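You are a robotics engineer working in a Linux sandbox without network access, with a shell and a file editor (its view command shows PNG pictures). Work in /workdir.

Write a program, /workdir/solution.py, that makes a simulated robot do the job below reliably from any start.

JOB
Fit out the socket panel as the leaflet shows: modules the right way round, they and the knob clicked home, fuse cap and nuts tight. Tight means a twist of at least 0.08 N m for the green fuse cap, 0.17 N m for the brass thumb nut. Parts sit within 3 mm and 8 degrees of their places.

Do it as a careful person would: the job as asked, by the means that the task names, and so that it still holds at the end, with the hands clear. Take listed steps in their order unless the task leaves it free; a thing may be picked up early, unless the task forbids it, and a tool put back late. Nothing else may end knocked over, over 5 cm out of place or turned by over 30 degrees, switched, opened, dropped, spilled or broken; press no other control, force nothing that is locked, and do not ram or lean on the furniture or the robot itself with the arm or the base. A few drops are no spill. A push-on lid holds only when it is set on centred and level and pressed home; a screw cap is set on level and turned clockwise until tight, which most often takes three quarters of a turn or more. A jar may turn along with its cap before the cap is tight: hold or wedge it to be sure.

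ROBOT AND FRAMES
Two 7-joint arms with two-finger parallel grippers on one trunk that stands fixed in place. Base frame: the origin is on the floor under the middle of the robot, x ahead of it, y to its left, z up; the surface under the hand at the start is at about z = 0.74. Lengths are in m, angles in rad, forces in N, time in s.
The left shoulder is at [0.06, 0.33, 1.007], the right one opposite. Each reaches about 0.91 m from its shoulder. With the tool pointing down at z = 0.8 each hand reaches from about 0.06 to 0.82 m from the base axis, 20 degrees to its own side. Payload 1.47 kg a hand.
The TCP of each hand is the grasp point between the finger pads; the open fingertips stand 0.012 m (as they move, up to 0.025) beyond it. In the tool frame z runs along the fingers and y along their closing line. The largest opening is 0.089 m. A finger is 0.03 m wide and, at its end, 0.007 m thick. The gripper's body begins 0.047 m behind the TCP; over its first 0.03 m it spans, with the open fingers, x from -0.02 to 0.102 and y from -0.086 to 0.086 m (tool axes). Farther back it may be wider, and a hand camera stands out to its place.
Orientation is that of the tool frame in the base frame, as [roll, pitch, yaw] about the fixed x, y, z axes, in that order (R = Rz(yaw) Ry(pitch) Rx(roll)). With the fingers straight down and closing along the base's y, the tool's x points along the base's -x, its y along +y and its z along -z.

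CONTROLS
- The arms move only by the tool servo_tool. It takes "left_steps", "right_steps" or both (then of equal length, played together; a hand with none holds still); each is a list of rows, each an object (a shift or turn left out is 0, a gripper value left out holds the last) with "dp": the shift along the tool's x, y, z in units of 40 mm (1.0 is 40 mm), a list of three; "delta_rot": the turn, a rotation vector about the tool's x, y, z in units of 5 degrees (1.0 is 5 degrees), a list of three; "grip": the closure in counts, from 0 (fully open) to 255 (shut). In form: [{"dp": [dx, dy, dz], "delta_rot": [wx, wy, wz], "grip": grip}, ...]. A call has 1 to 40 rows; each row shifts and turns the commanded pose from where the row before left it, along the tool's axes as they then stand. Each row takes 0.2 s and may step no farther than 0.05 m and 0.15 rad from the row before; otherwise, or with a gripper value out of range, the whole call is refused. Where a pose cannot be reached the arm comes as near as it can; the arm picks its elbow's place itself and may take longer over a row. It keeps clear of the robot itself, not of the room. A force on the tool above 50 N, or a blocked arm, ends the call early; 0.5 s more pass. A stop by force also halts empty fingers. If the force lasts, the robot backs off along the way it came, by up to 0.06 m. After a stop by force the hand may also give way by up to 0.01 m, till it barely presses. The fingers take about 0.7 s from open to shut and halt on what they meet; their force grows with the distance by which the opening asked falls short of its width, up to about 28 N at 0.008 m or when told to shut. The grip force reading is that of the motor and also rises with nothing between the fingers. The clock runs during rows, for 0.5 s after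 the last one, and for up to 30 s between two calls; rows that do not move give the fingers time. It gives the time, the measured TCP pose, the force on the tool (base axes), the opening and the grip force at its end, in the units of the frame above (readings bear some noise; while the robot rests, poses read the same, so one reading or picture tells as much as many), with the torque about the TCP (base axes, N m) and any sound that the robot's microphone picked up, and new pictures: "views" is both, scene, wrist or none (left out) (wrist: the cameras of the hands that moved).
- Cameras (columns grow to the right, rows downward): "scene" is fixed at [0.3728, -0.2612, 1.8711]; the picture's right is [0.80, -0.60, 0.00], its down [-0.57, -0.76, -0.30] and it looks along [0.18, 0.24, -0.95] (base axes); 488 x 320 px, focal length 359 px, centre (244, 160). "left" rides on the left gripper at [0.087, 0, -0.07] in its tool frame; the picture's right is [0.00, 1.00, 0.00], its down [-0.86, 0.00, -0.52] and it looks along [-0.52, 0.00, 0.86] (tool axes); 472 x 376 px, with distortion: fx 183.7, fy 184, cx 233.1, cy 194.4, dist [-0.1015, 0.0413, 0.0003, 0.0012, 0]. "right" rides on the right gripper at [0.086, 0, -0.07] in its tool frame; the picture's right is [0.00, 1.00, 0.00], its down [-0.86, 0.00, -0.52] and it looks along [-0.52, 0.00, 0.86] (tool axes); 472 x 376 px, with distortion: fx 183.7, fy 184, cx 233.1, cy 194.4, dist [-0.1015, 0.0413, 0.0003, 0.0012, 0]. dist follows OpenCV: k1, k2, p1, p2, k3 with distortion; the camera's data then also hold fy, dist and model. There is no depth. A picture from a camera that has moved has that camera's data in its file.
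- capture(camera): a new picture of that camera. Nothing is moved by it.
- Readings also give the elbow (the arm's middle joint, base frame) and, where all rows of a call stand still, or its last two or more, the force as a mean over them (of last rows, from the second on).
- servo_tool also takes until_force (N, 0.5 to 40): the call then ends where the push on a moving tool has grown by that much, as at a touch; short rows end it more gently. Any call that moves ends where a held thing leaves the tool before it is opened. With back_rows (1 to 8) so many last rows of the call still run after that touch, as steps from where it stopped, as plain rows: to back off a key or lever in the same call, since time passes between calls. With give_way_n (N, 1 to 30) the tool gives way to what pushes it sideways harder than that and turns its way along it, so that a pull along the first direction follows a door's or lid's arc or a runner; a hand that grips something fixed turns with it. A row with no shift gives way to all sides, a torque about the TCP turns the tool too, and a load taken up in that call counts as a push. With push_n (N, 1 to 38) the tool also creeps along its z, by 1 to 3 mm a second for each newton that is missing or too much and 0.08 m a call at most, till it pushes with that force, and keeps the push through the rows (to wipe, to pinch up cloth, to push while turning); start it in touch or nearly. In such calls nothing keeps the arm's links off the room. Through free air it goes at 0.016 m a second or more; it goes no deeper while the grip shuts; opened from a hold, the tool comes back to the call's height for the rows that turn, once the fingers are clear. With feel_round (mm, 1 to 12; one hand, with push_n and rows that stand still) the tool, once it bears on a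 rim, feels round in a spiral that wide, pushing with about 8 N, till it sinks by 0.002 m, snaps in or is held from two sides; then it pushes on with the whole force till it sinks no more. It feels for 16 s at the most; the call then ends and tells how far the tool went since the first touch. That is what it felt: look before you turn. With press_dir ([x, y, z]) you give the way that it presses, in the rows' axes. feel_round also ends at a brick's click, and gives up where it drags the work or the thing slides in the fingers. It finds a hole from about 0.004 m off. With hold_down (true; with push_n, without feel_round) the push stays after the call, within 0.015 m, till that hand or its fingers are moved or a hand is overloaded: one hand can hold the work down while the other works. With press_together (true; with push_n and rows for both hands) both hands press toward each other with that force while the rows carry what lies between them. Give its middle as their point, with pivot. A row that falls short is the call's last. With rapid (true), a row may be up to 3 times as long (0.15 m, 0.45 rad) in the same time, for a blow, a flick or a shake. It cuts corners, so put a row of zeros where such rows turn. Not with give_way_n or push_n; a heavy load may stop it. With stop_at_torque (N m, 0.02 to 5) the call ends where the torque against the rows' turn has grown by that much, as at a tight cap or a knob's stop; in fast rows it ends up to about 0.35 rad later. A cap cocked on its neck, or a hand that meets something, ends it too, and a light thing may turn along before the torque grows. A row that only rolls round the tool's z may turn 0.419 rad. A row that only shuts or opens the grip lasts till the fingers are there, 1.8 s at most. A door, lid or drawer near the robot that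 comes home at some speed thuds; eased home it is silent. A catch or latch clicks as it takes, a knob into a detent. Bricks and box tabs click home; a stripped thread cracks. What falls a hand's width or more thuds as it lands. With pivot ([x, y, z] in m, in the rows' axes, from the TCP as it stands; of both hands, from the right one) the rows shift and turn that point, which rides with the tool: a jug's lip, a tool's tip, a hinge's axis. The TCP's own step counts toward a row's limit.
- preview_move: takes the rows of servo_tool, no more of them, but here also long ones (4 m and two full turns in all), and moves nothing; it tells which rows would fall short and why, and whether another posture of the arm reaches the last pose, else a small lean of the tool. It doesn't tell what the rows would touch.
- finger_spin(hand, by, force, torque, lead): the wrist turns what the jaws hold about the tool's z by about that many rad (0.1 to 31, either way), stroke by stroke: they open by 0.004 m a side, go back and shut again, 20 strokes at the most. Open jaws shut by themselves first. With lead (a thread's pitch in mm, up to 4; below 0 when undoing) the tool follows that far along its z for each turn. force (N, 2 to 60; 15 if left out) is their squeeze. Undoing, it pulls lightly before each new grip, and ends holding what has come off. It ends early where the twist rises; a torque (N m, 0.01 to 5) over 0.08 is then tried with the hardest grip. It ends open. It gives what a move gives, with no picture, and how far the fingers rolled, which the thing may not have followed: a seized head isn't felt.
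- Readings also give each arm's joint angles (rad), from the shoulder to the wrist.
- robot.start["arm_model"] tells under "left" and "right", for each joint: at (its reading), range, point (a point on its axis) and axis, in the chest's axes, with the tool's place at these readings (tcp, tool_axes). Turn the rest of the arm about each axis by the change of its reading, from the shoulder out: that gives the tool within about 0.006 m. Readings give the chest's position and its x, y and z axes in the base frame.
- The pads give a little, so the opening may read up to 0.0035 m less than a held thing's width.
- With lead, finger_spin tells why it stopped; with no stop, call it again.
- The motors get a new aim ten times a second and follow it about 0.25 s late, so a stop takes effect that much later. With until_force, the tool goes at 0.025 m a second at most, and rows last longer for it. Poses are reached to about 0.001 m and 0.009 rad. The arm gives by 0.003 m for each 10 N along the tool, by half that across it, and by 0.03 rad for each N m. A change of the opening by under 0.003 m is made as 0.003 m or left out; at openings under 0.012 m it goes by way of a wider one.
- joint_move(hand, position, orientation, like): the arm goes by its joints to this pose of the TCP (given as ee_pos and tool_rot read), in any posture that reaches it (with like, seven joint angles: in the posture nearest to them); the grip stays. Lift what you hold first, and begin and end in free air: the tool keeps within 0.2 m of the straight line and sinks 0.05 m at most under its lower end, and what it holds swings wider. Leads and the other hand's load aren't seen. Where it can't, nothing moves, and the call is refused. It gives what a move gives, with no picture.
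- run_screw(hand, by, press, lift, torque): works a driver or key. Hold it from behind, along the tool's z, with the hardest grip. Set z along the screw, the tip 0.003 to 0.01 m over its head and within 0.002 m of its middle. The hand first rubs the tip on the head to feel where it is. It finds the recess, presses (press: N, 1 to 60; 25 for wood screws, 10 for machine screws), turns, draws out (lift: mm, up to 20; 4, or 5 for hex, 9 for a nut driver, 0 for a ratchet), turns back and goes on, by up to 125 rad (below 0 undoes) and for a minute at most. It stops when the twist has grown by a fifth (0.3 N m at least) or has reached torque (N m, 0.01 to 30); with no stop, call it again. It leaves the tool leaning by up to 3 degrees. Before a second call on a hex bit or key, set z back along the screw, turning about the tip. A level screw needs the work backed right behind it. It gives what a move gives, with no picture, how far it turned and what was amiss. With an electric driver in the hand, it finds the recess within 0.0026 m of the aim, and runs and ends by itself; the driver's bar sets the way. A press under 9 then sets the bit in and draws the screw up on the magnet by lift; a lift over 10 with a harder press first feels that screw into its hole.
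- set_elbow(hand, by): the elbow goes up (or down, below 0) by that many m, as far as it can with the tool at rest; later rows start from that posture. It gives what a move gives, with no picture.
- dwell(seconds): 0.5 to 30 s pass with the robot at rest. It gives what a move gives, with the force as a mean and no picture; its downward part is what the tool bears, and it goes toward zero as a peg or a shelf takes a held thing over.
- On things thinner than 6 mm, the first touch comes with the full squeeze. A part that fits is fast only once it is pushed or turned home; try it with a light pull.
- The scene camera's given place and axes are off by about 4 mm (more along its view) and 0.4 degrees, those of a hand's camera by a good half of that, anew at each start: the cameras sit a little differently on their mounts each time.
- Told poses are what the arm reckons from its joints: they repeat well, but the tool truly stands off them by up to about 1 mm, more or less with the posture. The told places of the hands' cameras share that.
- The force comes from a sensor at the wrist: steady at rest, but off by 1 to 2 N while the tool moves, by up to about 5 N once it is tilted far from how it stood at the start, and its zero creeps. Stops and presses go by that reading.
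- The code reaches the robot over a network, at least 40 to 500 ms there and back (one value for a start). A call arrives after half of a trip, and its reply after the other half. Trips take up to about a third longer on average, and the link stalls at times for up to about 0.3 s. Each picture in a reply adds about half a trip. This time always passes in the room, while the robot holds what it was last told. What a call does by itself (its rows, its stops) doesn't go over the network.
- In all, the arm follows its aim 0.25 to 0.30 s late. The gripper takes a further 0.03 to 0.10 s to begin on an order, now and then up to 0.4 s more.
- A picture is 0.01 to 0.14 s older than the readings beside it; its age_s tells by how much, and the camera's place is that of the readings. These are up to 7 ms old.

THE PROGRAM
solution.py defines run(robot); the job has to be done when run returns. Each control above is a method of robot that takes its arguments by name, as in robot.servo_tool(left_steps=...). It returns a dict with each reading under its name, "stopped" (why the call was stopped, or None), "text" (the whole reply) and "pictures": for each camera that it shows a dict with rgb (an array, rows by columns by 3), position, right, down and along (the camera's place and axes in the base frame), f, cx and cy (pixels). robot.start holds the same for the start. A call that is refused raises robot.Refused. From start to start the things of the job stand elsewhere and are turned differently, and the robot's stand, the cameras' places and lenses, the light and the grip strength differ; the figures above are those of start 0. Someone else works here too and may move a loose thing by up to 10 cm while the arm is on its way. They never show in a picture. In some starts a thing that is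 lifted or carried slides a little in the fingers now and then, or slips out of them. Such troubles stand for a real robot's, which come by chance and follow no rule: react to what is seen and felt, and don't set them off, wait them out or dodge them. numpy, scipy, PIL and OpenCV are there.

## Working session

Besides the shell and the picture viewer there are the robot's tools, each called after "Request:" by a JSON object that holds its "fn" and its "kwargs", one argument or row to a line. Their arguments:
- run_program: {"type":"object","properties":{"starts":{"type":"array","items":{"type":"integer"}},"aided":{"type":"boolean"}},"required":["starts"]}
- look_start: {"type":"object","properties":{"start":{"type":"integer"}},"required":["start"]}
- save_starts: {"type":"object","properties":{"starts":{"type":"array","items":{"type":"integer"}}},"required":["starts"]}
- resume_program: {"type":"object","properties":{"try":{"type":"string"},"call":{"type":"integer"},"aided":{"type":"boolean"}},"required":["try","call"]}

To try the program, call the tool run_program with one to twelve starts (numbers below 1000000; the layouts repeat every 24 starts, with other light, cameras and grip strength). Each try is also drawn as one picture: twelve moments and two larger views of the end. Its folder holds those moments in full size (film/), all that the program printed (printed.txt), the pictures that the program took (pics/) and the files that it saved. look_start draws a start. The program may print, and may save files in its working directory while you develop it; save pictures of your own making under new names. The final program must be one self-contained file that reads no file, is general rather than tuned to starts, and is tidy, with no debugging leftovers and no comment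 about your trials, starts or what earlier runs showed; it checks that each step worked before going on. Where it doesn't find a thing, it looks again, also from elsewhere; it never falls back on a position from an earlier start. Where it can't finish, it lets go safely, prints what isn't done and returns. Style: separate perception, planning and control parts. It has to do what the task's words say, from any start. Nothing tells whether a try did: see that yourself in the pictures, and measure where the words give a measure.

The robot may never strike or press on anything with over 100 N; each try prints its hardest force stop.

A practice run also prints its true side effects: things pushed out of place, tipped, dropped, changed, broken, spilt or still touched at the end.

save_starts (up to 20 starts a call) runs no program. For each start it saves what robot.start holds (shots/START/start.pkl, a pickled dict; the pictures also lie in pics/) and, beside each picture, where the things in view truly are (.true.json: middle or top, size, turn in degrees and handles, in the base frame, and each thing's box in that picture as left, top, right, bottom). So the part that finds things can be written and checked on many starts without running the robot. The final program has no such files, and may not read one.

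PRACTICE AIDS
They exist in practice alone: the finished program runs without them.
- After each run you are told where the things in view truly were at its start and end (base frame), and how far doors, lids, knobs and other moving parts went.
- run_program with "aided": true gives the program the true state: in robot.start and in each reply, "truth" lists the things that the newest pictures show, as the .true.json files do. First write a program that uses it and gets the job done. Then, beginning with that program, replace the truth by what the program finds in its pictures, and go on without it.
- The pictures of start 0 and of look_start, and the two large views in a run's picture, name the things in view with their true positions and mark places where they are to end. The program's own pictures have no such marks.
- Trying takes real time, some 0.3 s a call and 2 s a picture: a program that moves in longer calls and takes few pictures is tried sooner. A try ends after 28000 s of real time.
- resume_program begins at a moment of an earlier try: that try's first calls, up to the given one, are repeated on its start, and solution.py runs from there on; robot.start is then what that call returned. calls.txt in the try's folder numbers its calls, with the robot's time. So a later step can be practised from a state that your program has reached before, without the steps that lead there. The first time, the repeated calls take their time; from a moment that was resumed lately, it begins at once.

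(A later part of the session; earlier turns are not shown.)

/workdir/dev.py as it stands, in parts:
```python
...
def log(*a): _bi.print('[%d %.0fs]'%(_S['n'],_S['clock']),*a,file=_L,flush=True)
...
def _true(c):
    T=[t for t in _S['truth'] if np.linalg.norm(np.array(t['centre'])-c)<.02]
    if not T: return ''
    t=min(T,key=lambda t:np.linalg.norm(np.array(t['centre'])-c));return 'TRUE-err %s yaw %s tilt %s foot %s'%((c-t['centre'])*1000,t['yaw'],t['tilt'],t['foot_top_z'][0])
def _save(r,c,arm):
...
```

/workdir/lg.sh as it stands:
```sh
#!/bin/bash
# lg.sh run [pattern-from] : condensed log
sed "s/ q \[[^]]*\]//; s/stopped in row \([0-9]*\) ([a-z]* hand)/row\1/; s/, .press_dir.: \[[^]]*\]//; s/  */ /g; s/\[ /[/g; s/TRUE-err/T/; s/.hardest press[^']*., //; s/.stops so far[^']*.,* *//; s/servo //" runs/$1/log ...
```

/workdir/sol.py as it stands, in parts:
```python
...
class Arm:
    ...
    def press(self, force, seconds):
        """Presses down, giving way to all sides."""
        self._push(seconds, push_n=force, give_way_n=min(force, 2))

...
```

Request:
{"fn": "run_program", "kwargs": {
  "starts": [0],
  "aided": true
}}

```text
start 0: the program ran to its end; ended at 2984 s after 1695 calls; force stops 0; side effects: none; picture: runs/014_start0/film.png
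truly, at the start (base frame, m): narrow cover plate middle [0.682, -0.01, 0.756], turned -90.0 degrees; wide cover plate middle [0.762, -0.01, 0.756], turned -90.0 degrees; white socket module middle [0.443, -0.286, 0.756], turned -91.0 degrees; white socket module middle [0.586, -0.395, 0.756], turned -94.0 degrees; white socket module middle [0.613, -0.328, 0.756], turned -126.0 degrees; grey charger module middle [0.624, -0.466, 0.756], turned -134.0 degrees; blue timer module middle [0.685, -0.307, 0.761], turned -82.0 degrees; white switch module middle [0.454, 0.239, 0.757], turned -102.0 degrees; white switch module middle [0.532, 0.363, 0.751], turned 172.0 degrees; white switch module middle [0.584, 0.215, 0.751], turned 62.0 degrees; white switch module middle [0.61, 0.349, 0.751], turned 48.0 degrees; red switch module middle [0.637, 0.28, 0.757], turned -94.0 degrees; amber pilot light middle [0.388, 0.081, 0.749], turned 170.0 degrees; black timer knob middle [0.685, -0.397, 0.748], turned 81.0 degrees; green fuse cap middle [0.765, 0.337, 0.754], turned 122.0 degrees; brass thumb nut middle [0.779, -0.283, 0.746], turned 20.0 degrees
truly, at the end (base frame, m): narrow cover plate middle [0.528, -0.03, 0.774], turned -90.0 degrees; wide cover plate middle [0.596, -0.03, 0.774], turned -90.0 degrees; white socket module middle [0.596, -0.001, 0.77], turned -90.0 degrees; white socket module middle [0.596, -0.115, 0.77], turned -90.0 degrees; white socket module middle [0.596, -0.058, 0.77], turned -90.0 degrees; grey charger module middle [0.596, -0.172, 0.77], turned -90.0 degrees; blue timer module middle [0.596, 0.056, 0.775], turned -90.0 degrees; white switch module middle [0.454, 0.239, 0.757], turned -102.0 degrees; white switch module middle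 [0.532, 0.363, 0.751], turned 172.0 degrees; white switch module middle [0.405, -0.04, 0.751], turned 51.0 degrees; white switch module middle [0.61, 0.349, 0.751], turned 48.0 degrees; red switch module middle [0.529, 0.113, 0.771], turned -90.0 degrees; amber pilot light middle [0.529, 0.056, 0.771], turned 83.0 degrees; black timer knob middle [0.596, 0.056, 0.795], turned 109.0 degrees; green fuse cap middle [0.596, 0.113, 0.793], turned 114.0 degrees; brass thumb nut middle [0.529, 0.16, 0.784], turned 89.0 degrees
refused a move: it found no way there; nothing moved.
[852] Trying again: the right arm refused a move: it found no way there; nothing moved.
[883] Trying again: the right arm refused a move: it found no way there; nothing moved.
[904] Trying again: the right arm refused a move: it found no way there; nothing moved.
[925] Trying again: the right arm refused a move: it found no way there; nothing moved.
[925] SKIP the white switch at -28 mm in the narrow row could not be fitted
[946] Trying again: the right arm refused a move: it found no way there; nothing moved.
[967] Trying again: the right arm refused a move: it found no way there; nothing moved.
[988] Trying again: the right arm refused a move: it found no way there; nothing moved.
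[1009] Trying again: the right arm refused a move: it found no way there; nothing moved.
[1040] Trying again: the right arm refused a move: it found no way there; nothing moved.
[1061] Trying again: the right arm refused a move: it found no way there; nothing moved.
[1088] Trying again: the right arm refused a move: it found no way there; nothing moved.
[1109] Trying again: the right arm refused a move: it found no way there; nothing moved.
[1140] Trying again: the right arm refused a move: it found no way there; nothing moved.
[1161] Trying again: the right arm refused a move: it found no way there; nothing moved.
[1182] Trying again: the right arm refused a move: it found no way there; nothing moved.
[1209] Trying again: the right arm refused a move: it found no way there; nothing moved.
[1209] SKIP the white switch at 28 mm in the narrow row could not be fitted
[1233] Trying again: the left arm was stopped in row 3 (left hand): the held thing left the tool.
[1382] Trying again: the wide plate is not where it was.
[1428] Trying again: the right arm was stopped in row 1 (right hand): the held thing left the tool.
[1503] SKIP the thumb nut at -190 mm in the wide row did not screw down
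[1512] Trying again: the left arm was stopped in row 2 (left hand): the held thing left the tool.
[1527] Trying again: the left arm was stopped (left hand): the held thing left the tool.
[1552] Trying again: the thumb nut has been moved.
[1560] Trying again: the thumb nut has been moved.
[1571] Trying again: the thumb nut has been moved.
[1613] Trying again: the thumb nut is not where it was.
[1649] Not fitted: white switch, white switch, white switch, white switch, thumb nut.
done 15 calls 1649 views 313 clock 2984.2 real 3019 elbow y -0.3792
```

```bash
cd /workdir && ls runs/014_start0 | grep -v '^v' | tr '\n' ' '; ./lg.sh 014_start0 | grep -E "=====|PRINT|POSTURE" | cut -c1-150 | awk '!s[substr($0,index($0,"]"),60)]++' | head -70
```

```text
calls.txt film film.png log.txt pics printed.txt solution.py state00_30.bin state01_47.bin state02_65.bin state03_82.bin state04_99.bin state05_116.bin state05_1220.bin state05_360.bin state05_638.bin state05_936.bin state06_1274.bin state07_1291.bin state08_1310.bin state09_1326.bin state10_1341.bin state11_1361.bin state12_1404.bin state13_1467.bin state13_1504.bin state14_1549.bin [30 46s] ===== the socket at 28 mm in the wide row real 53
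[47 84s] ===== the socket at -28 mm in the wide row real 86
[65 127s] ===== the socket at -86 mm in the wide row real 130
[82 151s] ===== the charger at -142 mm in the wide row real 154
[99 176s] ===== the timer at 86 mm in the wide row real 179
[116 200s] ===== the white switch at -142 mm in the narrow row real 204
[144 241s] PRINT Trying again: the right arm refused a move: it found no way there; nothing moved.
[275 411s] PRINT Trying again: the white switch is not where it was.
[349 504s] PRINT SKIP the white switch at -142 mm in the narrow row could not be fitted
[360 516s] ===== the white switch at -86 mm in the narrow row real 505
[627 867s] PRINT SKIP the white switch at -86 mm in the narrow row could not be fitted
[638 879s] ===== the white switch at -28 mm in the narrow row real 855
[925 1275s] PRINT SKIP the white switch at -28 mm in the narrow row could not be fitted
[936 1287s] ===== the white switch at 28 mm in the narrow row real 1243
[1209 1660s] PRINT SKIP the white switch at 28 mm in the narrow row could not be fitted
[1220 1672s] ===== the pilot light at 86 mm in the narrow row real 1615
[1233 1696s] PRINT Trying again: the left arm was row3: the held thing left the tool.
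[1235 1701s] POSTURE-DIFF [49. 2. 0. 129. 20. 46. -85.]
[1274 1759s] ===== the red switch at 142 mm in the narrow row real 1696
[1291 1784s] ===== the timer knob at 86 mm in the wide row real 1721
[1310 1817s] ===== the fuse at 142 mm in the wide row real 1761
[1326 1839s] ===== the fuse cap at 142 mm in the wide row real 1782
[1341 1926s] ===== the narrow plate at 0 mm in the narrow row real 1865
[1361 1954s] ===== the wide plate at 0 mm in the wide row real 1893
[1382 1979s] PRINT Trying again: the wide plate is not where it was.
[1404 2027s] ===== the thumb nut at -190 mm in the narrow row real 2002
[1428 2057s] PRINT Trying again: the right arm was row1: the held thing left the tool.
[1467 2257s] ===== the thumb nut at -190 mm in the wide row real 2257
[1503 2467s] PRINT SKIP the thumb nut at -190 mm in the wide row did not screw down
[1504 2468s] ===== the thumb nut at 190 mm in the narrow row real 2495
[1512 2479s] PRINT Trying again: the left arm was row2: the held thing left the tool.
[1515 2483s] POSTURE-DIFF [49. 2. 0. 128. 20. 46. -85.]
[1526 2497s] POSTURE-DIFF [20. 14. -0. 120. -0. 45. 5.]
[1527 2498s] PRINT Trying again: the left arm was stopped (left hand): the held thing left the tool.
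[1529 2501s] POSTURE-DIFF [48. 2. 0. 128. 20. 46. -85.]
[1549 2686s] ===== the thumb nut at 190 mm in the wide row real 2716
[1552 2689s] PRINT Trying again: the thumb nut has been moved.
[1613 2778s] PRINT Trying again: the thumb nut is not where it was.
[1649 2984s] PRINT Not fitted: white switch, white switch, white switch, white switch, thumb nut.
```

View /workdir/runs/014_start0/film.png

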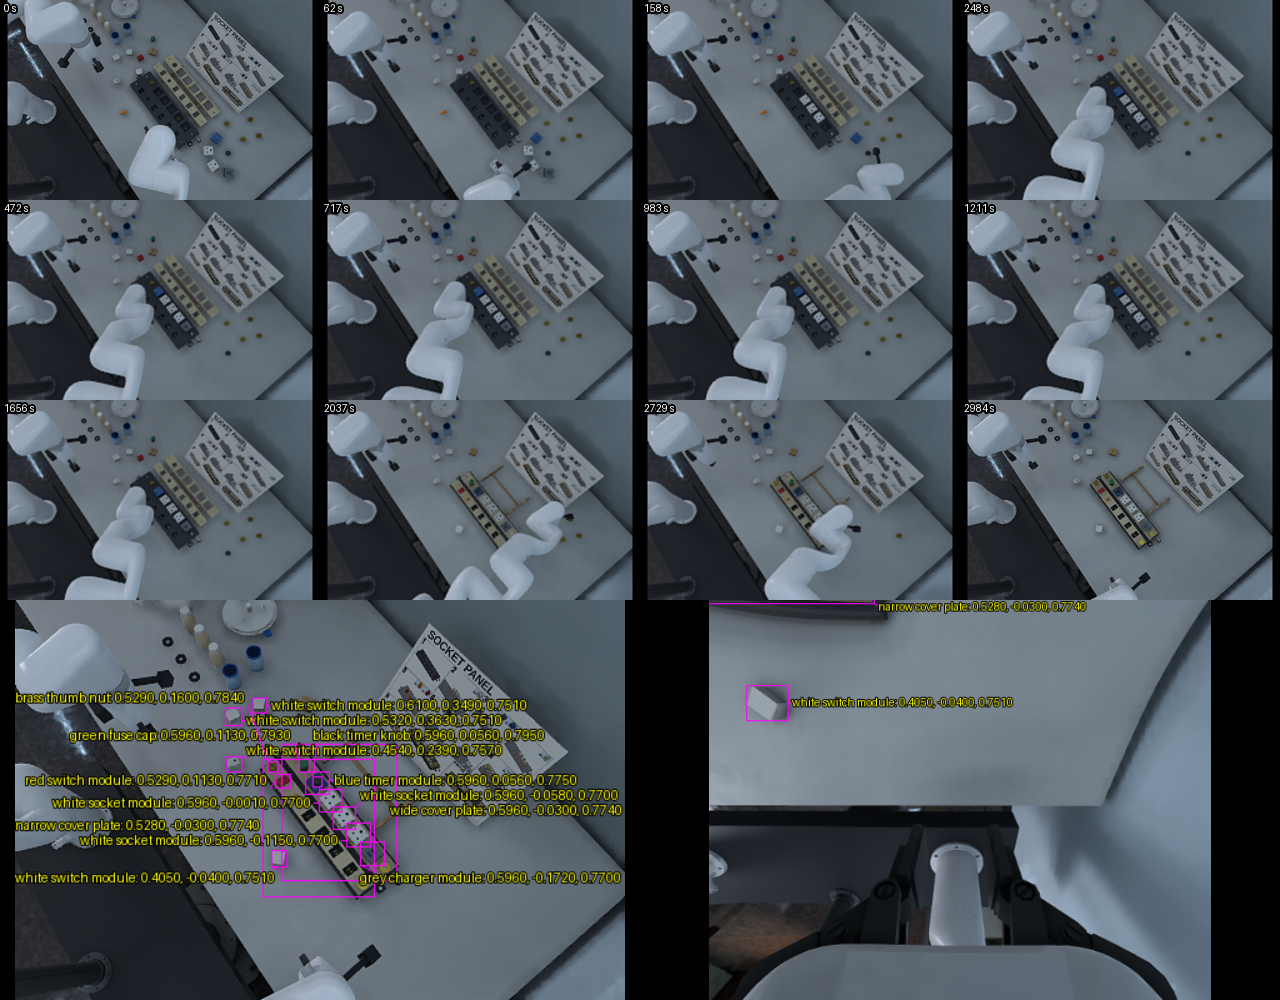

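```bash
cd /workdir && awk '/^\[116 /,/^\[166 /' runs/014_start0/log.txt | sed "s/stopped in row \([0-9]*\) ([a-z]* hand)/row\1/; s/, .press_dir.: \[[^]]*\]//; s/  */ /g; s/\[ /[/g; s/TRUE-err/T/; s/servo //" | cut -c1-190 | head -75
```

```text
[116 200s] r 3 p [595.2 55.3 837.4] F [0. 0.2 -0.2] w48.8 q [34 44 2 75 -1 60 -54] 
[116 200s] ===== the white switch at -142 mm in the narrow row real 204
[117 203s] joint r 0 p [329.5 -330.6 1000.4] F [0.3 0.1 0.3] w48.8 q [0 -42 0 147 0 75 0] 
[117 203s] TRIM d[-0.5 -0.6 0.4] r[-0.03, 0.11, 0.0] -> d[-0.5 -0.6 0.4] r[-0.03, 0.11, 0.0]
[118 205s] joint l 0 p [579. 204.8 816.4] F [-0.6 -0.4 0.3] w88.8 q [17 22 1 115 -23 42 -85] 
[118 205s] TRIM d[0.3 -0.6 -0.5] r[0.07, 0.32, -0.12] -> d[0.3 -0.6 -0.5] r[0.07, 0.32, -0.12]
[119 205s] view 22 left
[119 205s] AGAIN True 0.52/0.49 d[-0.6 -0.6 -0. ] r[0.0, -0.0, -0.35] T [-0.5 0. 0. ] yaw 62.0 tilt 89 foot 0.74
[119 205s] ORIENT True [-0.5 -0.9 0. ] [-0.9 0.5 -0. ]
[119 205s] PLAN left (587.2 221.5 767.1 tw63 ln-0) w32/46 -> (405.9 -43.5 767.1 tw-45 ln-0) relay 2.27
[120 207s] l 1 p [578.7 205.1 816.8] F [-1. -0.2 0.1] w46.4 q [17 22 1 116 -23 41 -85] 
[121 211s] joint l 0 p [587.7 221.1 824. ] F [-0.2 0. 0. ] w46.4 q [12 23 -1 111 0 46 74] 
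[122 212s] l 2 p [587. 221.6 812.4] F [-0.1 0. 0.1] w46.4 q [12 25 -1 111 1 44 74] 
[122 212s] TRIM d[-0.2 0.1 0.3] r[0.1, 0.18, -0.13] -> d[-0.2 0.1 0.3] r[0.1, 0.18, -0.13]
[123 212s] view 23 left
[123 212s] AGAIN True 0.69/0.78 d[0.2 -0.4 -0. ] r[0.0, 0.0, 0.89] T [0.4 -0.2 0. ] yaw 62.0 tilt 89 foot 0.74
[124 213s] l 2 p [587.4 220.7 791.1] F [0. 0. -0.2] w46.4 q [13 27 -1 112 1 41 75] 
[124 213s] TRIM d[-0.1 -0.3 -0.5] r[0.04, 0.08, 0.01] -> d[-0.1 -0.3 -0.5] r[0.04, 0.08, 0.01]
[125 215s] l 7 {'until_force': 5} p [587.5 220.6 767.2] F [-0.3 0. 0. ] w46.4 q [13 30 -1 112 1 38 75] 
[126 217s] l 1 p [587.4 220.7 767.1] F [-0.3 -0.2 0.2] w32.0 q [13 30 -1 112 1 38 75] 
[127 218s] l 2 p [587.2 220.7 796.4] F [-0.3 0.1 -0.6] w32.0 q [13 26 -1 112 1 42 75] 
[128 219s] l 3 p [586.9 220.8 836.9] F [-0.2 0.1 0. ] w32.0 q [13 22 -1 111 1 47 75] 
[129 221s] joint l 0 p [405.4 -43.5 837.1] F [0.1 0. -0.2] w32.0 q [46 17 1 118 -1 45 3] 
[130 222s] l 3 p [405.4 -43.5 797.4] F [-0.5 0.1 -0.4] w32.0 q [46 21 1 119 -1 39 3] 
[130 222s] TRIM d[-0.3 -0.2 0.3] r[0.02, -0.02, 0.16] -> d[-0.3 -0.2 0.3] r[0.02, -0.02, 0.16]
[131 222s] view 24 left
[131 222s] HELD 0.41 tool d [-0.1 0.1 0. ] r [0. 0. -0.] T [-0.4 1.2 -0.7] yaw -27.0 tilt 89 foot 0.77
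[132 224s] l 1 p [405.8 -43.9 774.8] F [-0.3 -0.2 0.1] w32.0 q [46 24 1 120 -1 36 3] 
[133 225s] l 8 {'until_force': 3} p [405.9 -44. 767.3] F [-0.5 0.1 0.3] w32.0 q [46 25 1 120 -1 35 3] ['row7: TOUCH']
[134 226s] l 1 p [405.9 -43.9 767.2] F [-0.5 -0.1 0.2] w44.0 q [46 25 1 120 -1 35 3] 
[135 228s] l 3 p [405.8 -43.6 811.7] F [-0.2 0.3 -0.1] w44.0 q [45 20 2 119 -1 41 3] 
[135 228s] PLAN right (394.7 -33.0 770.0 tw135 ln-18) w32/46 -> (347.3 -18.3 766.4 tw105 ln72) relay 1.24
[136 230s] joint l 0 p [329.5 330.2 999.6] F [0. -0.1 -0.1] w44.0 q [0 -42 0 147 0 75 0] 
[136 230s] TRIM d[-0.5 0.2 -0.4] r[-0.26, -0.29, -0.12] -> d[-0.5 0.2 -0.4] r[-0.26, -0.29, -0.12]
[137 231s] r 1 p [329.8 -330.3 1000.4] F [0.2 0.1 0.1] w46.0 q [0 -42 0 147 0 75 0] 
[138 234s] joint r 0 p [394.1 -32.9 814.7] F [0.6 0.1 -0.1] w46.0 q [46 11 2 131 -28 42 -65] 
[138 234s] TRIM d[-0.6 0.1 -0.3] r[-0.01, 0.02, 0.06] -> d[-0.6 0.1 -0.3] r[-0.01, 0.02, 0.06]
[139 234s] view 25 right
[139 234s] AGAIN True 0.61/0.90 d[-0.4 -0.8 0. ] r[0.0, 0.0, 0.36] T [-0.4 -0.2 0. ] yaw 135.0 tilt 90 foot 0.74
[140 235s] r 2 p [393.9 -34. 794.6] F [0.3 0.4 -0.1] w46.0 q [46 14 1 132 -30 39 -64] 
[140 235s] TRIM d[-0.2 -0.1 -0.5] r[0.02, -0.01, 0.12] -> d[-0.2 -0.1 -0.5] r[0.02, -0.01, 0.12]
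[141 237s] r 7 {'until_force': 5} p [394.3 -34.1 770.7] F [0.3 0.4 0.1] w46.0 q [46 17 1 132 -32 36 -61] 
[142 238s] r 1 p [394.4 -34.1 770.7] F [0.2 0.2 0.2] w32.0 q [46 17 1 132 -32 36 -61] 
[143 239s] r 2 p [393.8 -34. 800. ] F [0.5 0.1 -0.6] w32.0 q [46 13 2 132 -30 40 -64] 
[144 241s] r 4 p [393.9 -34.2 860.9] F [0.3 0.2 -0.1] w32.0 q [45 5 4 130 -25 48 -70] 
[144 241s] PRINT Trying again: the right arm refused a move: it found no way there; nothing moved.
[145 242s] r 2 p [394.2 -34.1 890.4] F [0.8 0.4 0. ] w32.0 q [45 2 4 129 -23 52 -72] 
[146 244s] joint r 0 p [410. -32.6 825.5] F [0.6 -0.2 -0.8] w32.0 q [43 22 -2 111 -1 65 -4] 
[147 245s] r 2 p [409.9 -32.5 800.3] F [0.8 -0.2 -0.9] w32.0 q [42 25 -1 111 -1 62 -4] 
[147 245s] TRIM d[0. -0. -0.4] r[-0.06, -0.06, 0.14] -> d[0. -0. -0.4] r[-0.06, -0.06, 0.14]
[148 245s] view 26 right
[148 245s] HELD 0.43 tool d [-1.2 -0.4 0. ] r [-0. 0. -0.] T [-1.2 -0.2 -0. ] yaw -124.0 tilt 90 foot 0.77
[149 246s] r 1 p [410.8 -31.7 778.5] F [0.3 -0.6 -0.9] w32.0 q [42 27 -1 112 -1 59 -4] 
[150 248s] r 7 {'until_force': 3} p [411. -32. 770.6] F [0.2 -0.1 -0.1] w32.0 q [42 28 -1 112 -1 58 -4] ['row6: TOUCH']
[151 249s] r 1 p [411. -32. 770.6] F [0.6 0.1 -0.6] w44.0 q [42 28 -1 112 -1 58 -4] 
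[152 250s] r 3 p [410.8 -32. 816.2] F [0.5 0.1 -0.2] w44.0 q [42 23 -1 111 -1 64 -4] 
[153 251s] r 1 p [411. -32. 816.] F [0.9 -0.1 -0.8] w88.8 q [42 23 -1 111 -1 64 -4] 
[154 254s] joint r 0 p [396.7 -31. 896.4] F [-0.2 -0.6 0. ] w88.8 q [33 1 3 129 20 50 -97] 
[154 254s] TRIM d[0.4 -0.9 -0.1] r[0.1, 0.08, -0.02] -> d[0.4 -0.9 -0.1] r[0.1, 0.08, -0.02]
[155 254s] view 27 right
[155 254s] SEARCHED white switch [('0.57', array([609. , 348.3, 751. ])), ('0.52', array([532.2, 363.2, 751. ])), ('0.44', array([453.9, 239.3, 755.5])), ('0.66', array([403.8, -39.5, 751. ]
[156 258s] joint r 0 p [414.9 -27.6 812.6] F [0.7 0.2 -0.5] w88.8 q [40 22 1 113 -1 60 -3] 
[156 258s] TRIM d[0.4 0.1 0.8] r[-0.03, 0.15, -0.1] -> d[0.4 0.1 0.8] r[-0.03, 0.15, -0.1]
[157 258s] view 28 right
[157 258s] AGAIN True 0.59/0.82 d[-0.6 -0.1 -0. ] r[0.0, 0.0, 0.84] T [-0.7 1. 0. ] yaw 45.0 tilt 90 foot 0.74
[157 258s] ORIENT True [0.7 0.7 0. ] [0.7 -0.7 -0. ]
[157 258s] PLAN right (410.9 -31.4 770.0 tw46 ln-18) w32/46 -> (347.3 -18.3 766.4 tw105 ln72) relay 1.22
[158 260s] r 1 p [414.5 -27.6 811.6] F [0.4 0.2 -0.3] w46.0 q [40 22 1 113 -1 60 -3] 
[159 260s] joint r 0 p [411.2 -31.4 815.3] F [0.2 0.1 -0.2] w46.0 q [40 23 1 111 -2 64 -4] 
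[159 260s] TRIM d[0.3 0. 0.3] r[0.14, 0.13, -0.11] -> d[0.3 0. 0.3] r[0.14, 0.13, -0.11]
[160 260s] view 29 right
[160 260s] AGAIN True 0.62/0.76 d[-0.5 -0.5 -0. ] r[0.0, 0.0, 0.45] T [-0.9 0.7 0. ] yaw 45.0 tilt 90 foot 0.74
[161 262s] r 2 p [410. -32. 795.2] F [0.7 0.1 -0.7] w46.0 q [40 25 1 111 -2 61 -4] 
[161 262s] TRIM d[-0.3 -0.2 0.1] r[0.06, 0.21, -0.1] -> d[-0.3 -0.2 0.1] r[0.06, 0.21, -0.1]
[162 264s] r 7 {'until_force': 5} p [410.3 -32.1 770.3] F [0.6 0. -0.5] w46.0 q [40 28 1 112 -2 58 -4] 
```

```bash
cd /workdir && ./lg.sh 014_start0 | awk '/^\[30 /,/^\[47 /' | cut -c1-170
```

```text
[30 46s] view 11 right
[30 46s] SURVEY [562.4 -29.3 740. ] [(array([1.5, 4.9, -1.5]), array([-0.3, -0.3, -0. ])), (array([1.7, 2. , -1.3]), array([-0. , -0. , -0.2]))] 20 [('timer knob', '0.60'
[30 46s] ===== the socket at 28 mm in the wide row real 53
[30 46s] PLAN right (442.7 -284.9 783.1 tw-1 ln-0) w42/56 -> (595.8 -0.7 797.1 tw0 ln-0) SEATS 0.04
[31 62s] r 1 p [452.2 -350.6 899.9] F [0.2 0. 0.4] w56.0 
[32 63s] joint r 0 p [442.9 -284.8 828. ] F [0. 0.1 0. ] w56.0 
[32 63s] TRIM d[0.2 0.1 -0.1] r[0.1, 0.17, -0.01] -> d[0.2 0.1 -0.1] r[0.1, 0.17, -0.01]
[33 63s] view 12 right
[33 63s] AGAIN True 0.61/0.66 d[-0.2 0.1 0. ] r[0.0, 0.0, 0.35] T [-0.5 1.2 0. ] yaw -91.0 tilt 0 foot 0.74
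[34 64s] r 2 p [441.8 -284.7 800.2] F [0.2 -0.1 0.1] w56.0 
[34 64s] TRIM d[-0.7 0.1 -0. ] r[0.09, -0.0, 0.03] -> d[-0.7 0.1 -0. ] r[0.09, -0.0, 0.03]
[35 66s] r 5 {'until_force': 5} p [442.7 -285.1 783.2] F [0.1 0.2 0. ] w56.0 
[36 68s] r 1 p [442.2 -285. 782.9] F [0.3 0.1 0.1] w42.0 
[37 69s] r 2 p [442.5 -284.8 812.9] F [0.2 0.1 -0.2] w42.0 
[38 70s] r 2 p [442.6 -284.8 838.1] F [0.3 -0.2 -0.5] w42.0 
[39 72s] joint r 0 p [595.1 -0.1 852.7] F [0. -0.2 -0.6] w42.0 
[40 73s] r 2 p [595.2 -1. 829. ] F [0.4 -0.3 -0.1] w42.0 
[40 73s] TRIM d[-0.3 -0.3 0.1] r[-0.02, 0.11, 0.08] -> d[-0.3 -0.3 0.1] r[-0.02, 0.11, 0.08]
[41 73s] view 13 right
[41 73s] HELD 0.58 tool d [-0. -0.1 0. ] r [-0. 0. -0.] T [-0.6 1.1 0.1] yaw -90.0 tilt 0 foot 0.786
[41 73s] PANEL [-1.1 0.1 0. ] -0.02
[42 74s] r 3 p [594.2 -0.5 816.6] F [0.3 -0.1 -0.4] w42.0 
[42 74s] TRIM d[-0.3 0.2 -0.3] r[-0.02, -0.0, 0.1] -> d[-0.3 0.2 -0.3] r[-0.02, -0.0, 0.1]
[43 76s] r 13 {'until_force': 4} p [594.6 -0.7 807.4] F [0.5 0.2 -0.2] w42.0 ['row8: TOUCH']
[43 76s] OFFERED d[0.1 0. 10.5] r[-0.02, -0.0, 0.1]
[44 80s] r 13 {'press_dir': [0.0, -0.0004, 1.0], 'push_n': 38, 'give_way_n': 2} p [595. -0.9 794. ] F [-2.1 -1.3 36.7] w42.0 ['heard: snap']
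[45 82s] r 8 {'press_dir': [-0.011, 0.0016, 0.9999], 'push_n': 1, 'give_way_n': 1} p [594.8 -1. 794.2] F [3.7 3. 0.3] w42.0 
[46 83s] r 1 p [594.8 -1.1 794.1] F [0.1 -0.1 0.4] w48.8 
[47 84s] r 3 p [593.7 -2. 838.2] F [0.3 -0.1 0. ] w48.8 
```

```bash
cd /workdir && cat > lg.sh <<'EOF'
#!/bin/bash
# lg.sh run [from to] : condensed log
awk -v a=${2:-0} -v b=${3:-99999} '{n=substr($1,2)+0} n>=a && n<=b' runs/$1/log.txt | sed "s/stopped in row \([0-9]*\) ([a-z]* hand)/row\1/; s/.press_dir.: \[[^]]*\], //; s/  */ /g; s/\[ /[/g; s/TRUE-err/T/; s/.hardest press[^']*., //; s/.stops so far[^']*.,* *//; s/servo //; s/^\[\([0-9]*\) [0-9]*s\]/\1/; s/'//g; s/until_force/uf/; s/give_way_n/gw/" | if [ -z "$Q" ]; then sed "s/ q \[[^]]*\]//"; else cat; fi | if [ -z "$ALL" ]; then grep -v "TRIM\|^[0-9]* [lr] [0-9]* p .*w[0-9.]* *$\|^[0-9]* joint . 0 p .*w[0-9.]* *$"; else cat; fi
EOF
./lg.sh 014_start0 1220 1403 | cut -c1-210
```

```text
1220 view 245 right
1220 SEARCHED white switch [(0.57, array([609. , 348.3, 751. ])), (0.52, array([532.2, 363.2, 751. ])), (0.44, array([453.9, 239.3, 755.5])), (0.67, array([404. , -39.8, 751. ]))]
1220 ===== the pilot light at 86 mm in the narrow row real 1615
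1222 view 246 right
1222 AGAIN True 0.69/0.72 d[-2. 0.4 -0. ] r[-0.0, -0.0, -0.09] T [-0.5 -0.4 -0. ] yaw 170.0 tilt 90 foot 0.74
1222 ORIENT True [-1. 0.2 -0. ] [0.2 1. -0. ]
1222 PLAN left (378.1 82.4 770.3 tw169 ln-18) w18/32 -> (347.8 60.5 766.4 tw255 ln72) relay 1.46
1226 view 247 left
1226 AGAIN True 0.64/0.74 d[0.6 0.5 -0. ] r[0.0, 0.0, 0.53] T [0.4 -0.1 -0. ] yaw 170.0 tilt 90 foot 0.74
1228 l 6 {uf: 5} p [378.7 82.9 770.6] F [-0.2 -0.5 -0.5] w31.6 
1233 l 3 p [347.3 61.2 796.4] F [0. 0.1 -1.8] w0.0 [row3: the held thing left the tool]
1233 PRINT Trying again: the left arm was row3: the held thing left the tool.
1235 POSTURE-DIFF [49. 2. 0. 129. 20. 46. -85.]
1237 view 248 right
1237 SEARCHED pilot light [(0.60, array([344.2, 42.2, 749. ]))]
1239 view 249 right
1239 AGAIN True 0.66/0.84 d[0.1 0.6 -0. ] r[0.0, 0.0, -0.17] T [-0.8 -0.1 -0. ] yaw -5.0 tilt 90 foot 0.739
1239 ORIENT True [-0.1 -1. -0. ] [1. -0.1 0. ]
1239 PLAN left (343.4 33.0 770.3 tw266 ln-18) w18/32 -> (347.8 60.5 766.4 tw255 ln72) relay 1.24
1243 view 250 left
1243 AGAIN True 0.59/0.84 d[0.7 -0.4 -0. ] r[-0.0, 0.0, -0.19] T [-0.2 -0.5 -0. ] yaw -5.0 tilt 90 foot 0.739
1245 l 6 {uf: 5} p [343.9 32.3 770. ] F [-0.7 -1.1 -0.4] w32.0 
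1251 view 251 left
1251 HELD 0.54 tool d [-0.7 0.5 0. ] r [0. 0. 0.] T [-0.3 1.2 -1.3] yaw 69.0 tilt 1 foot 0.771
1253 l 7 {uf: 3} p [348.2 60.3 766.1] F [-0.2 -0.9 -1.1] w18.0 [row7: TOUCH]
1255 PLAN left (342.4 40.3 783.9 tw-45 ln0) w18/32 -> (528.7 56.1 797.9 tw-30 ln0) SEATS 0.01
1260 view 252 left
1260 AGAIN True 0.61/0.85 d[0.6 -2. -0. ] r[0.0, 0.0, 0.0] T [-0. 0.3 0.5] yaw 69.0 tilt 0 foot 0.74
1262 l 6 {uf: 5} p [342.9 37.8 784. ] F [-0.4 -0.1 -0.3] w32.8 
1268 view 253 left
1268 HELD 0.44 tool d [1.1 0.1 0. ] r [0. -0. 0.] T [2. 0.3 2.2] yaw 83.0 tilt 0 foot 0.785
1268 PANEL [0.3 -0.2 -0. ] 0.05
1270 l 13 {uf: 4} p [529.2 56.7 809.8] F [1.1 -0.6 -0.3] w18.0 [row8: TOUCH]
1270 OFFERED d[1. 0.2 11.9] r[-0.06, -0.29, 0.12]
1271 l 13 {push_n: 38, gw: 2} p [530.7 55.6 794.8] F [-0.9 0.2 35.7] w18.0 [heard: snap]
1272 l 8 {push_n: 1, gw: 1} p [529.9 56.1 795.1] F [0.1 -1.6 2.7] w18.0 
1274 ===== the red switch at 142 mm in the narrow row real 1696
1274 PLAN left (636.8 281.4 784.3 tw-3 ln0) w22/36 -> (528.5 113.1 798.3 tw0 ln0) SEATS 0.02
1277 view 254 left
1277 AGAIN True 0.63/0.73 d[0. -0.6 -0. ] r[-0.0, -0.0, -1.05] T [-0.1 0.8 0.5] yaw -94.0 tilt 0 foot 0.74
1279 l 6 {uf: 5} p [636.6 280.9 784.8] F [-0.3 -0.7 -0.6] w35.6 
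1285 view 255 left
1285 HELD 0.48 tool d [-0.2 0.3 0. ] r [-0. 0. 0.] T [0.6 0.8 0. ] yaw -90.0 tilt 0 foot 0.786
1285 PANEL [0.5 -0.1 -0. ] 0.04
1287 l 13 {uf: 4} p [529.3 113.4 809.8] F [0.1 -0.4 0. ] w22.0 [row8: TOUCH]
1287 OFFERED d[0.4 0.2 10.9] r[0.03, 0.23, -0.08]
1288 l 13 {push_n: 38, gw: 2} p [529.3 113.5 798.1] F [-2.4 0.6 37.5] w22.0 [heard: snap]
1289 l 8 {push_n: 1, gw: 1} p [529.2 113.5 798.1] F [2.1 -1.5 2. ] w22.0 
1291 ===== the timer knob at 86 mm in the wide row real 1721
1291 PLAN right (684.2 -396.0 768.3 tw0 ln0) w24/38 -> (595.7 56.3 815.3 tw30 ln0) SEATS 0.06
1295 view 256 right
1295 AGAIN True 0.55/0.60 d[2. 0.1 -0. ] r[0.0, 0.0, 0.0] T [1.2 1.2 -0. ] yaw 81.0 tilt 0 foot 0.74
1297 r 5 {uf: 5} p [686.2 -396.1 768.6] F [0.6 0.6 -0.4] w38.0 
1303 view 257 right
1303 HELD 0.40 tool d [-1.9 -0.1 0. ] r [-0. 0. 0.] T [-1. 0.8 1.1] yaw 111.0 tilt 0 foot 0.811
1303 PANEL [-0.9 -0.1 0. ] 0.01
1305 r 9 {uf: 4} p [595.9 56.6 822.2] F [0.7 0.5 -0.2] w23.6 [row6: TOUCH]
1305 OFFERED d[-0.5 -0.5 6.5] r[0.02, 0.14, 0.03]
1306 r 5 {push_n: 10, feel_round: 4} p [595.6 55.6 817.2] F [0.2 0.2 1.1] w23.6 [the right went: [-0.0007, -0.0013, 0.0004], row5: SANK]
1307 r 13 {push_n: 38, gw: 2} p [597. 57. 811.4] F [-0.9 0.2 38.1] w23.6 [heard: snap]
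1308 r 8 {push_n: 1, gw: 1} p [596.7 56.8 811.5] F [3.8 2.6 1.9] w23.6 
1310 ===== the fuse at 142 mm in the wide row real 1761
1310 PLAN left (715.6 272.7 791.8 tw2 ln10) w6/20 -> (592.1 114.2 817.8 tw-15 ln10) SEATS 0.05
1314 view 258 left
1314 AGAIN True 0.59/0.76 d[0.2 -0.1 0. ] r[-0.0, 0.0, -0.57] T [0.2 0.7 -2. ] yaw 122.0 tilt 0 foot 0.744
1316 l 5 {uf: 5} p [715.9 272.5 791.5] F [-0.1 -0.5 -0.1] w20.0 
1322 view 259 left
1322 HELD 0.41 tool d [0.2 0.1 0. ] r [-0. -0. -0.] T [0.3 0.5 0.8] yaw 105.0 tilt 1 foot 0.804
1322 PANEL [0. -0.3 -0. ] 0.22
1324 l 14 {uf: 4} p [592.8 114.2 818. ] F [-0.4 -0.5 0.1] w6.4 [row14: TOUCH]
1324 OFFERED d[0.7 0.3 0.4] r[-0.07, -0.13, -0.05]
1326 ===== the fuse cap at 142 mm in the wide row real 1782
1326 PLAN left (765.0 337.6 777.3 tw1 ln-0) w25/39 -> (595.5 113.3 816.3 tw-15 ln-0) SEATS 0.25
1329 view 260 left
1329 AGAIN True 0.57/0.59 d[1.7 -0.5 -0. ] r[0.0, 0.0, 0.0] T [1.8 0.2 -0.3] yaw 122.0 tilt 0 foot 0.74
1331 l 6 {uf: 5} p [766.8 337.3 777.9] F [-0.3 -0.6 0.2] w38.8 
1337 view 261 left
1337 HELD 0.35 tool d [-1.9 0.3 -0. ] r [0. 0. -0.] T [-0.8 1. -0.3] yaw 106.0 tilt 0 foot 0.818
1337 PANEL [0.2 0. -0. ] 0.30
1339 l 16 {uf: 4} p [597.3 113.2 823.1] F [-0.2 -0.3 0.6] w24.8 [row13: TOUCH]
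1339 OFFERED d[-0.3 0.1 6.2] r[0.07, -0.08, 0.06]
1340 finge l 0 {by: 25, lead: 2, torque: 0.13} p [596.6 113.1 817.5] F [-0.2 -0.5 -0.1] w38.0 [fingers rolled: 18.151, strokes: 8, stopped: the twist at the wrist rose to the torque asked for]
1341 ===== the narrow plate at 0 mm in the narrow row real 1865
1341 PLAN right (682.8 -12.0 778.4 tw90 ln8) w46/60 -> (528.9 -32.3 796.4 tw90 ln8) SEATS 0.08
1345 view 262 right
1345 AGAIN True 0.83/0.59 d[-1.6 -0.4 0. ] r[-0.0, -0.0, 0.03] T [-0.7 0.6 0. ] yaw -90.0 tilt 0 foot 0.752
1347 r 3 {uf: 5} p [681.3 -12.2 778.3] F [0.3 0.4 -0.3] w59.6 
1353 view 263 right
1353 HELD 0.69 tool d [0.1 -0.3 0.1] r [0.1 -0. -0.1] T [-0.6 0.5 0.3] yaw -90.0 tilt 0 foot 0.806
1353 PANEL [-0.9 -0.2 -0. ] 0.01
1359 r 15 {uf: 4} p [528. -32.4 796.4] F [0. 0.7 1. ] w46.0 [row15: TOUCH]
1359 OFFERED d[-0.2 0.3 0. ] r[-0.13, -0.17, 0.07]
1361 ===== the wide plate at 0 mm in the wide row real 1893
1361 PLAN right (760.6 -9.6 782.0 tw-0 ln20) w13/27 -> (401.8 80.0 770.0 tw0 ln20) relay 1.56
1364 view 264 right
1364 AGAIN True 0.77/0.38 d[0.2 -0.2 0. ] r[-0.0, 0.0, -0.03] T [-0.7 0.2 -0. ] yaw -90.0 tilt 0 foot 0.752
1366 r 4 {uf: 5} p [760.9 -9.7 781.8] F [0.1 0.7 -0.1] w27.2 
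1372 view 265 right
1372 HELD 0.63 tool d [-0.4 -0.3 1.6] r [-0.4 -2.8 -0.1] T [-1. 0.9 0.8] yaw -90.0 tilt 5 foot 0.762
1374 r 8 {uf: 3} p [401.1 80.7 785.8] F [0.2 1.2 0.3] w13.6 [row3: TOUCH]
1376 PLAN right (403.0 81.3 763.2 tw90 ln0) w56/70 -> (595.9 -29.2 793.2 tw90 ln0) SEATS 0.34
1379 view 266 right
1379 AGAIN False 0.17/0.30 d[0. 0. 0.] r[0.0, 0.0, 0.0] T [-1. 1.3 -14. ] yaw -90.0 tilt 4 foot 0.74
1382 view 267 right
1382 SEARCHED wide plate [(0.52, array([403.2, 80. , 756. ]))]
1382 PRINT Trying again: the wide plate is not where it was.
1383 PLAN left (403.2 80.0 775.2 tw-90 ln-0) w56/70 -> (595.9 -29.2 793.2 tw-90 ln-0) SEATS 0.35
1387 view 268 left
1387 AGAIN True 0.46/0.44 d[0. 2.5 -0. ] r[-0.0, -0.0, -1.26] T [-0.8 2.4 -2. ] yaw -90.0 tilt 4 foot 0.74
1389 l 3 {uf: 5} p [403.5 82.8 775.5] F [-0.4 -0.2 -0.2] w70.0 
1395 view 269 left
1395 HELD 0.30 tool d [2.3 0.1 0.2] r [0. -0.2 -0. ] T [0.6 -0.1 2.2] yaw -90.0 tilt 6 foot 0.798
1395 PANEL [0.2 0.3 -0. ] 0.15
1401 l 23 {uf: 4} p [596.2 -26.9 800.7] F [0. -2.2 -2. ] w56.0 [row19: TOUCH]
1401 OFFERED d[0. -0.9 7.2] r[0.44, 0.06, -0.01]
1402 l 5 {push_n: 10, feel_round: 4} p [597. -28.8 791.9] F [1.7 0.9 5. ] w56.4 [the left went: [0.0003, -0.0021, -0.0042]]
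```

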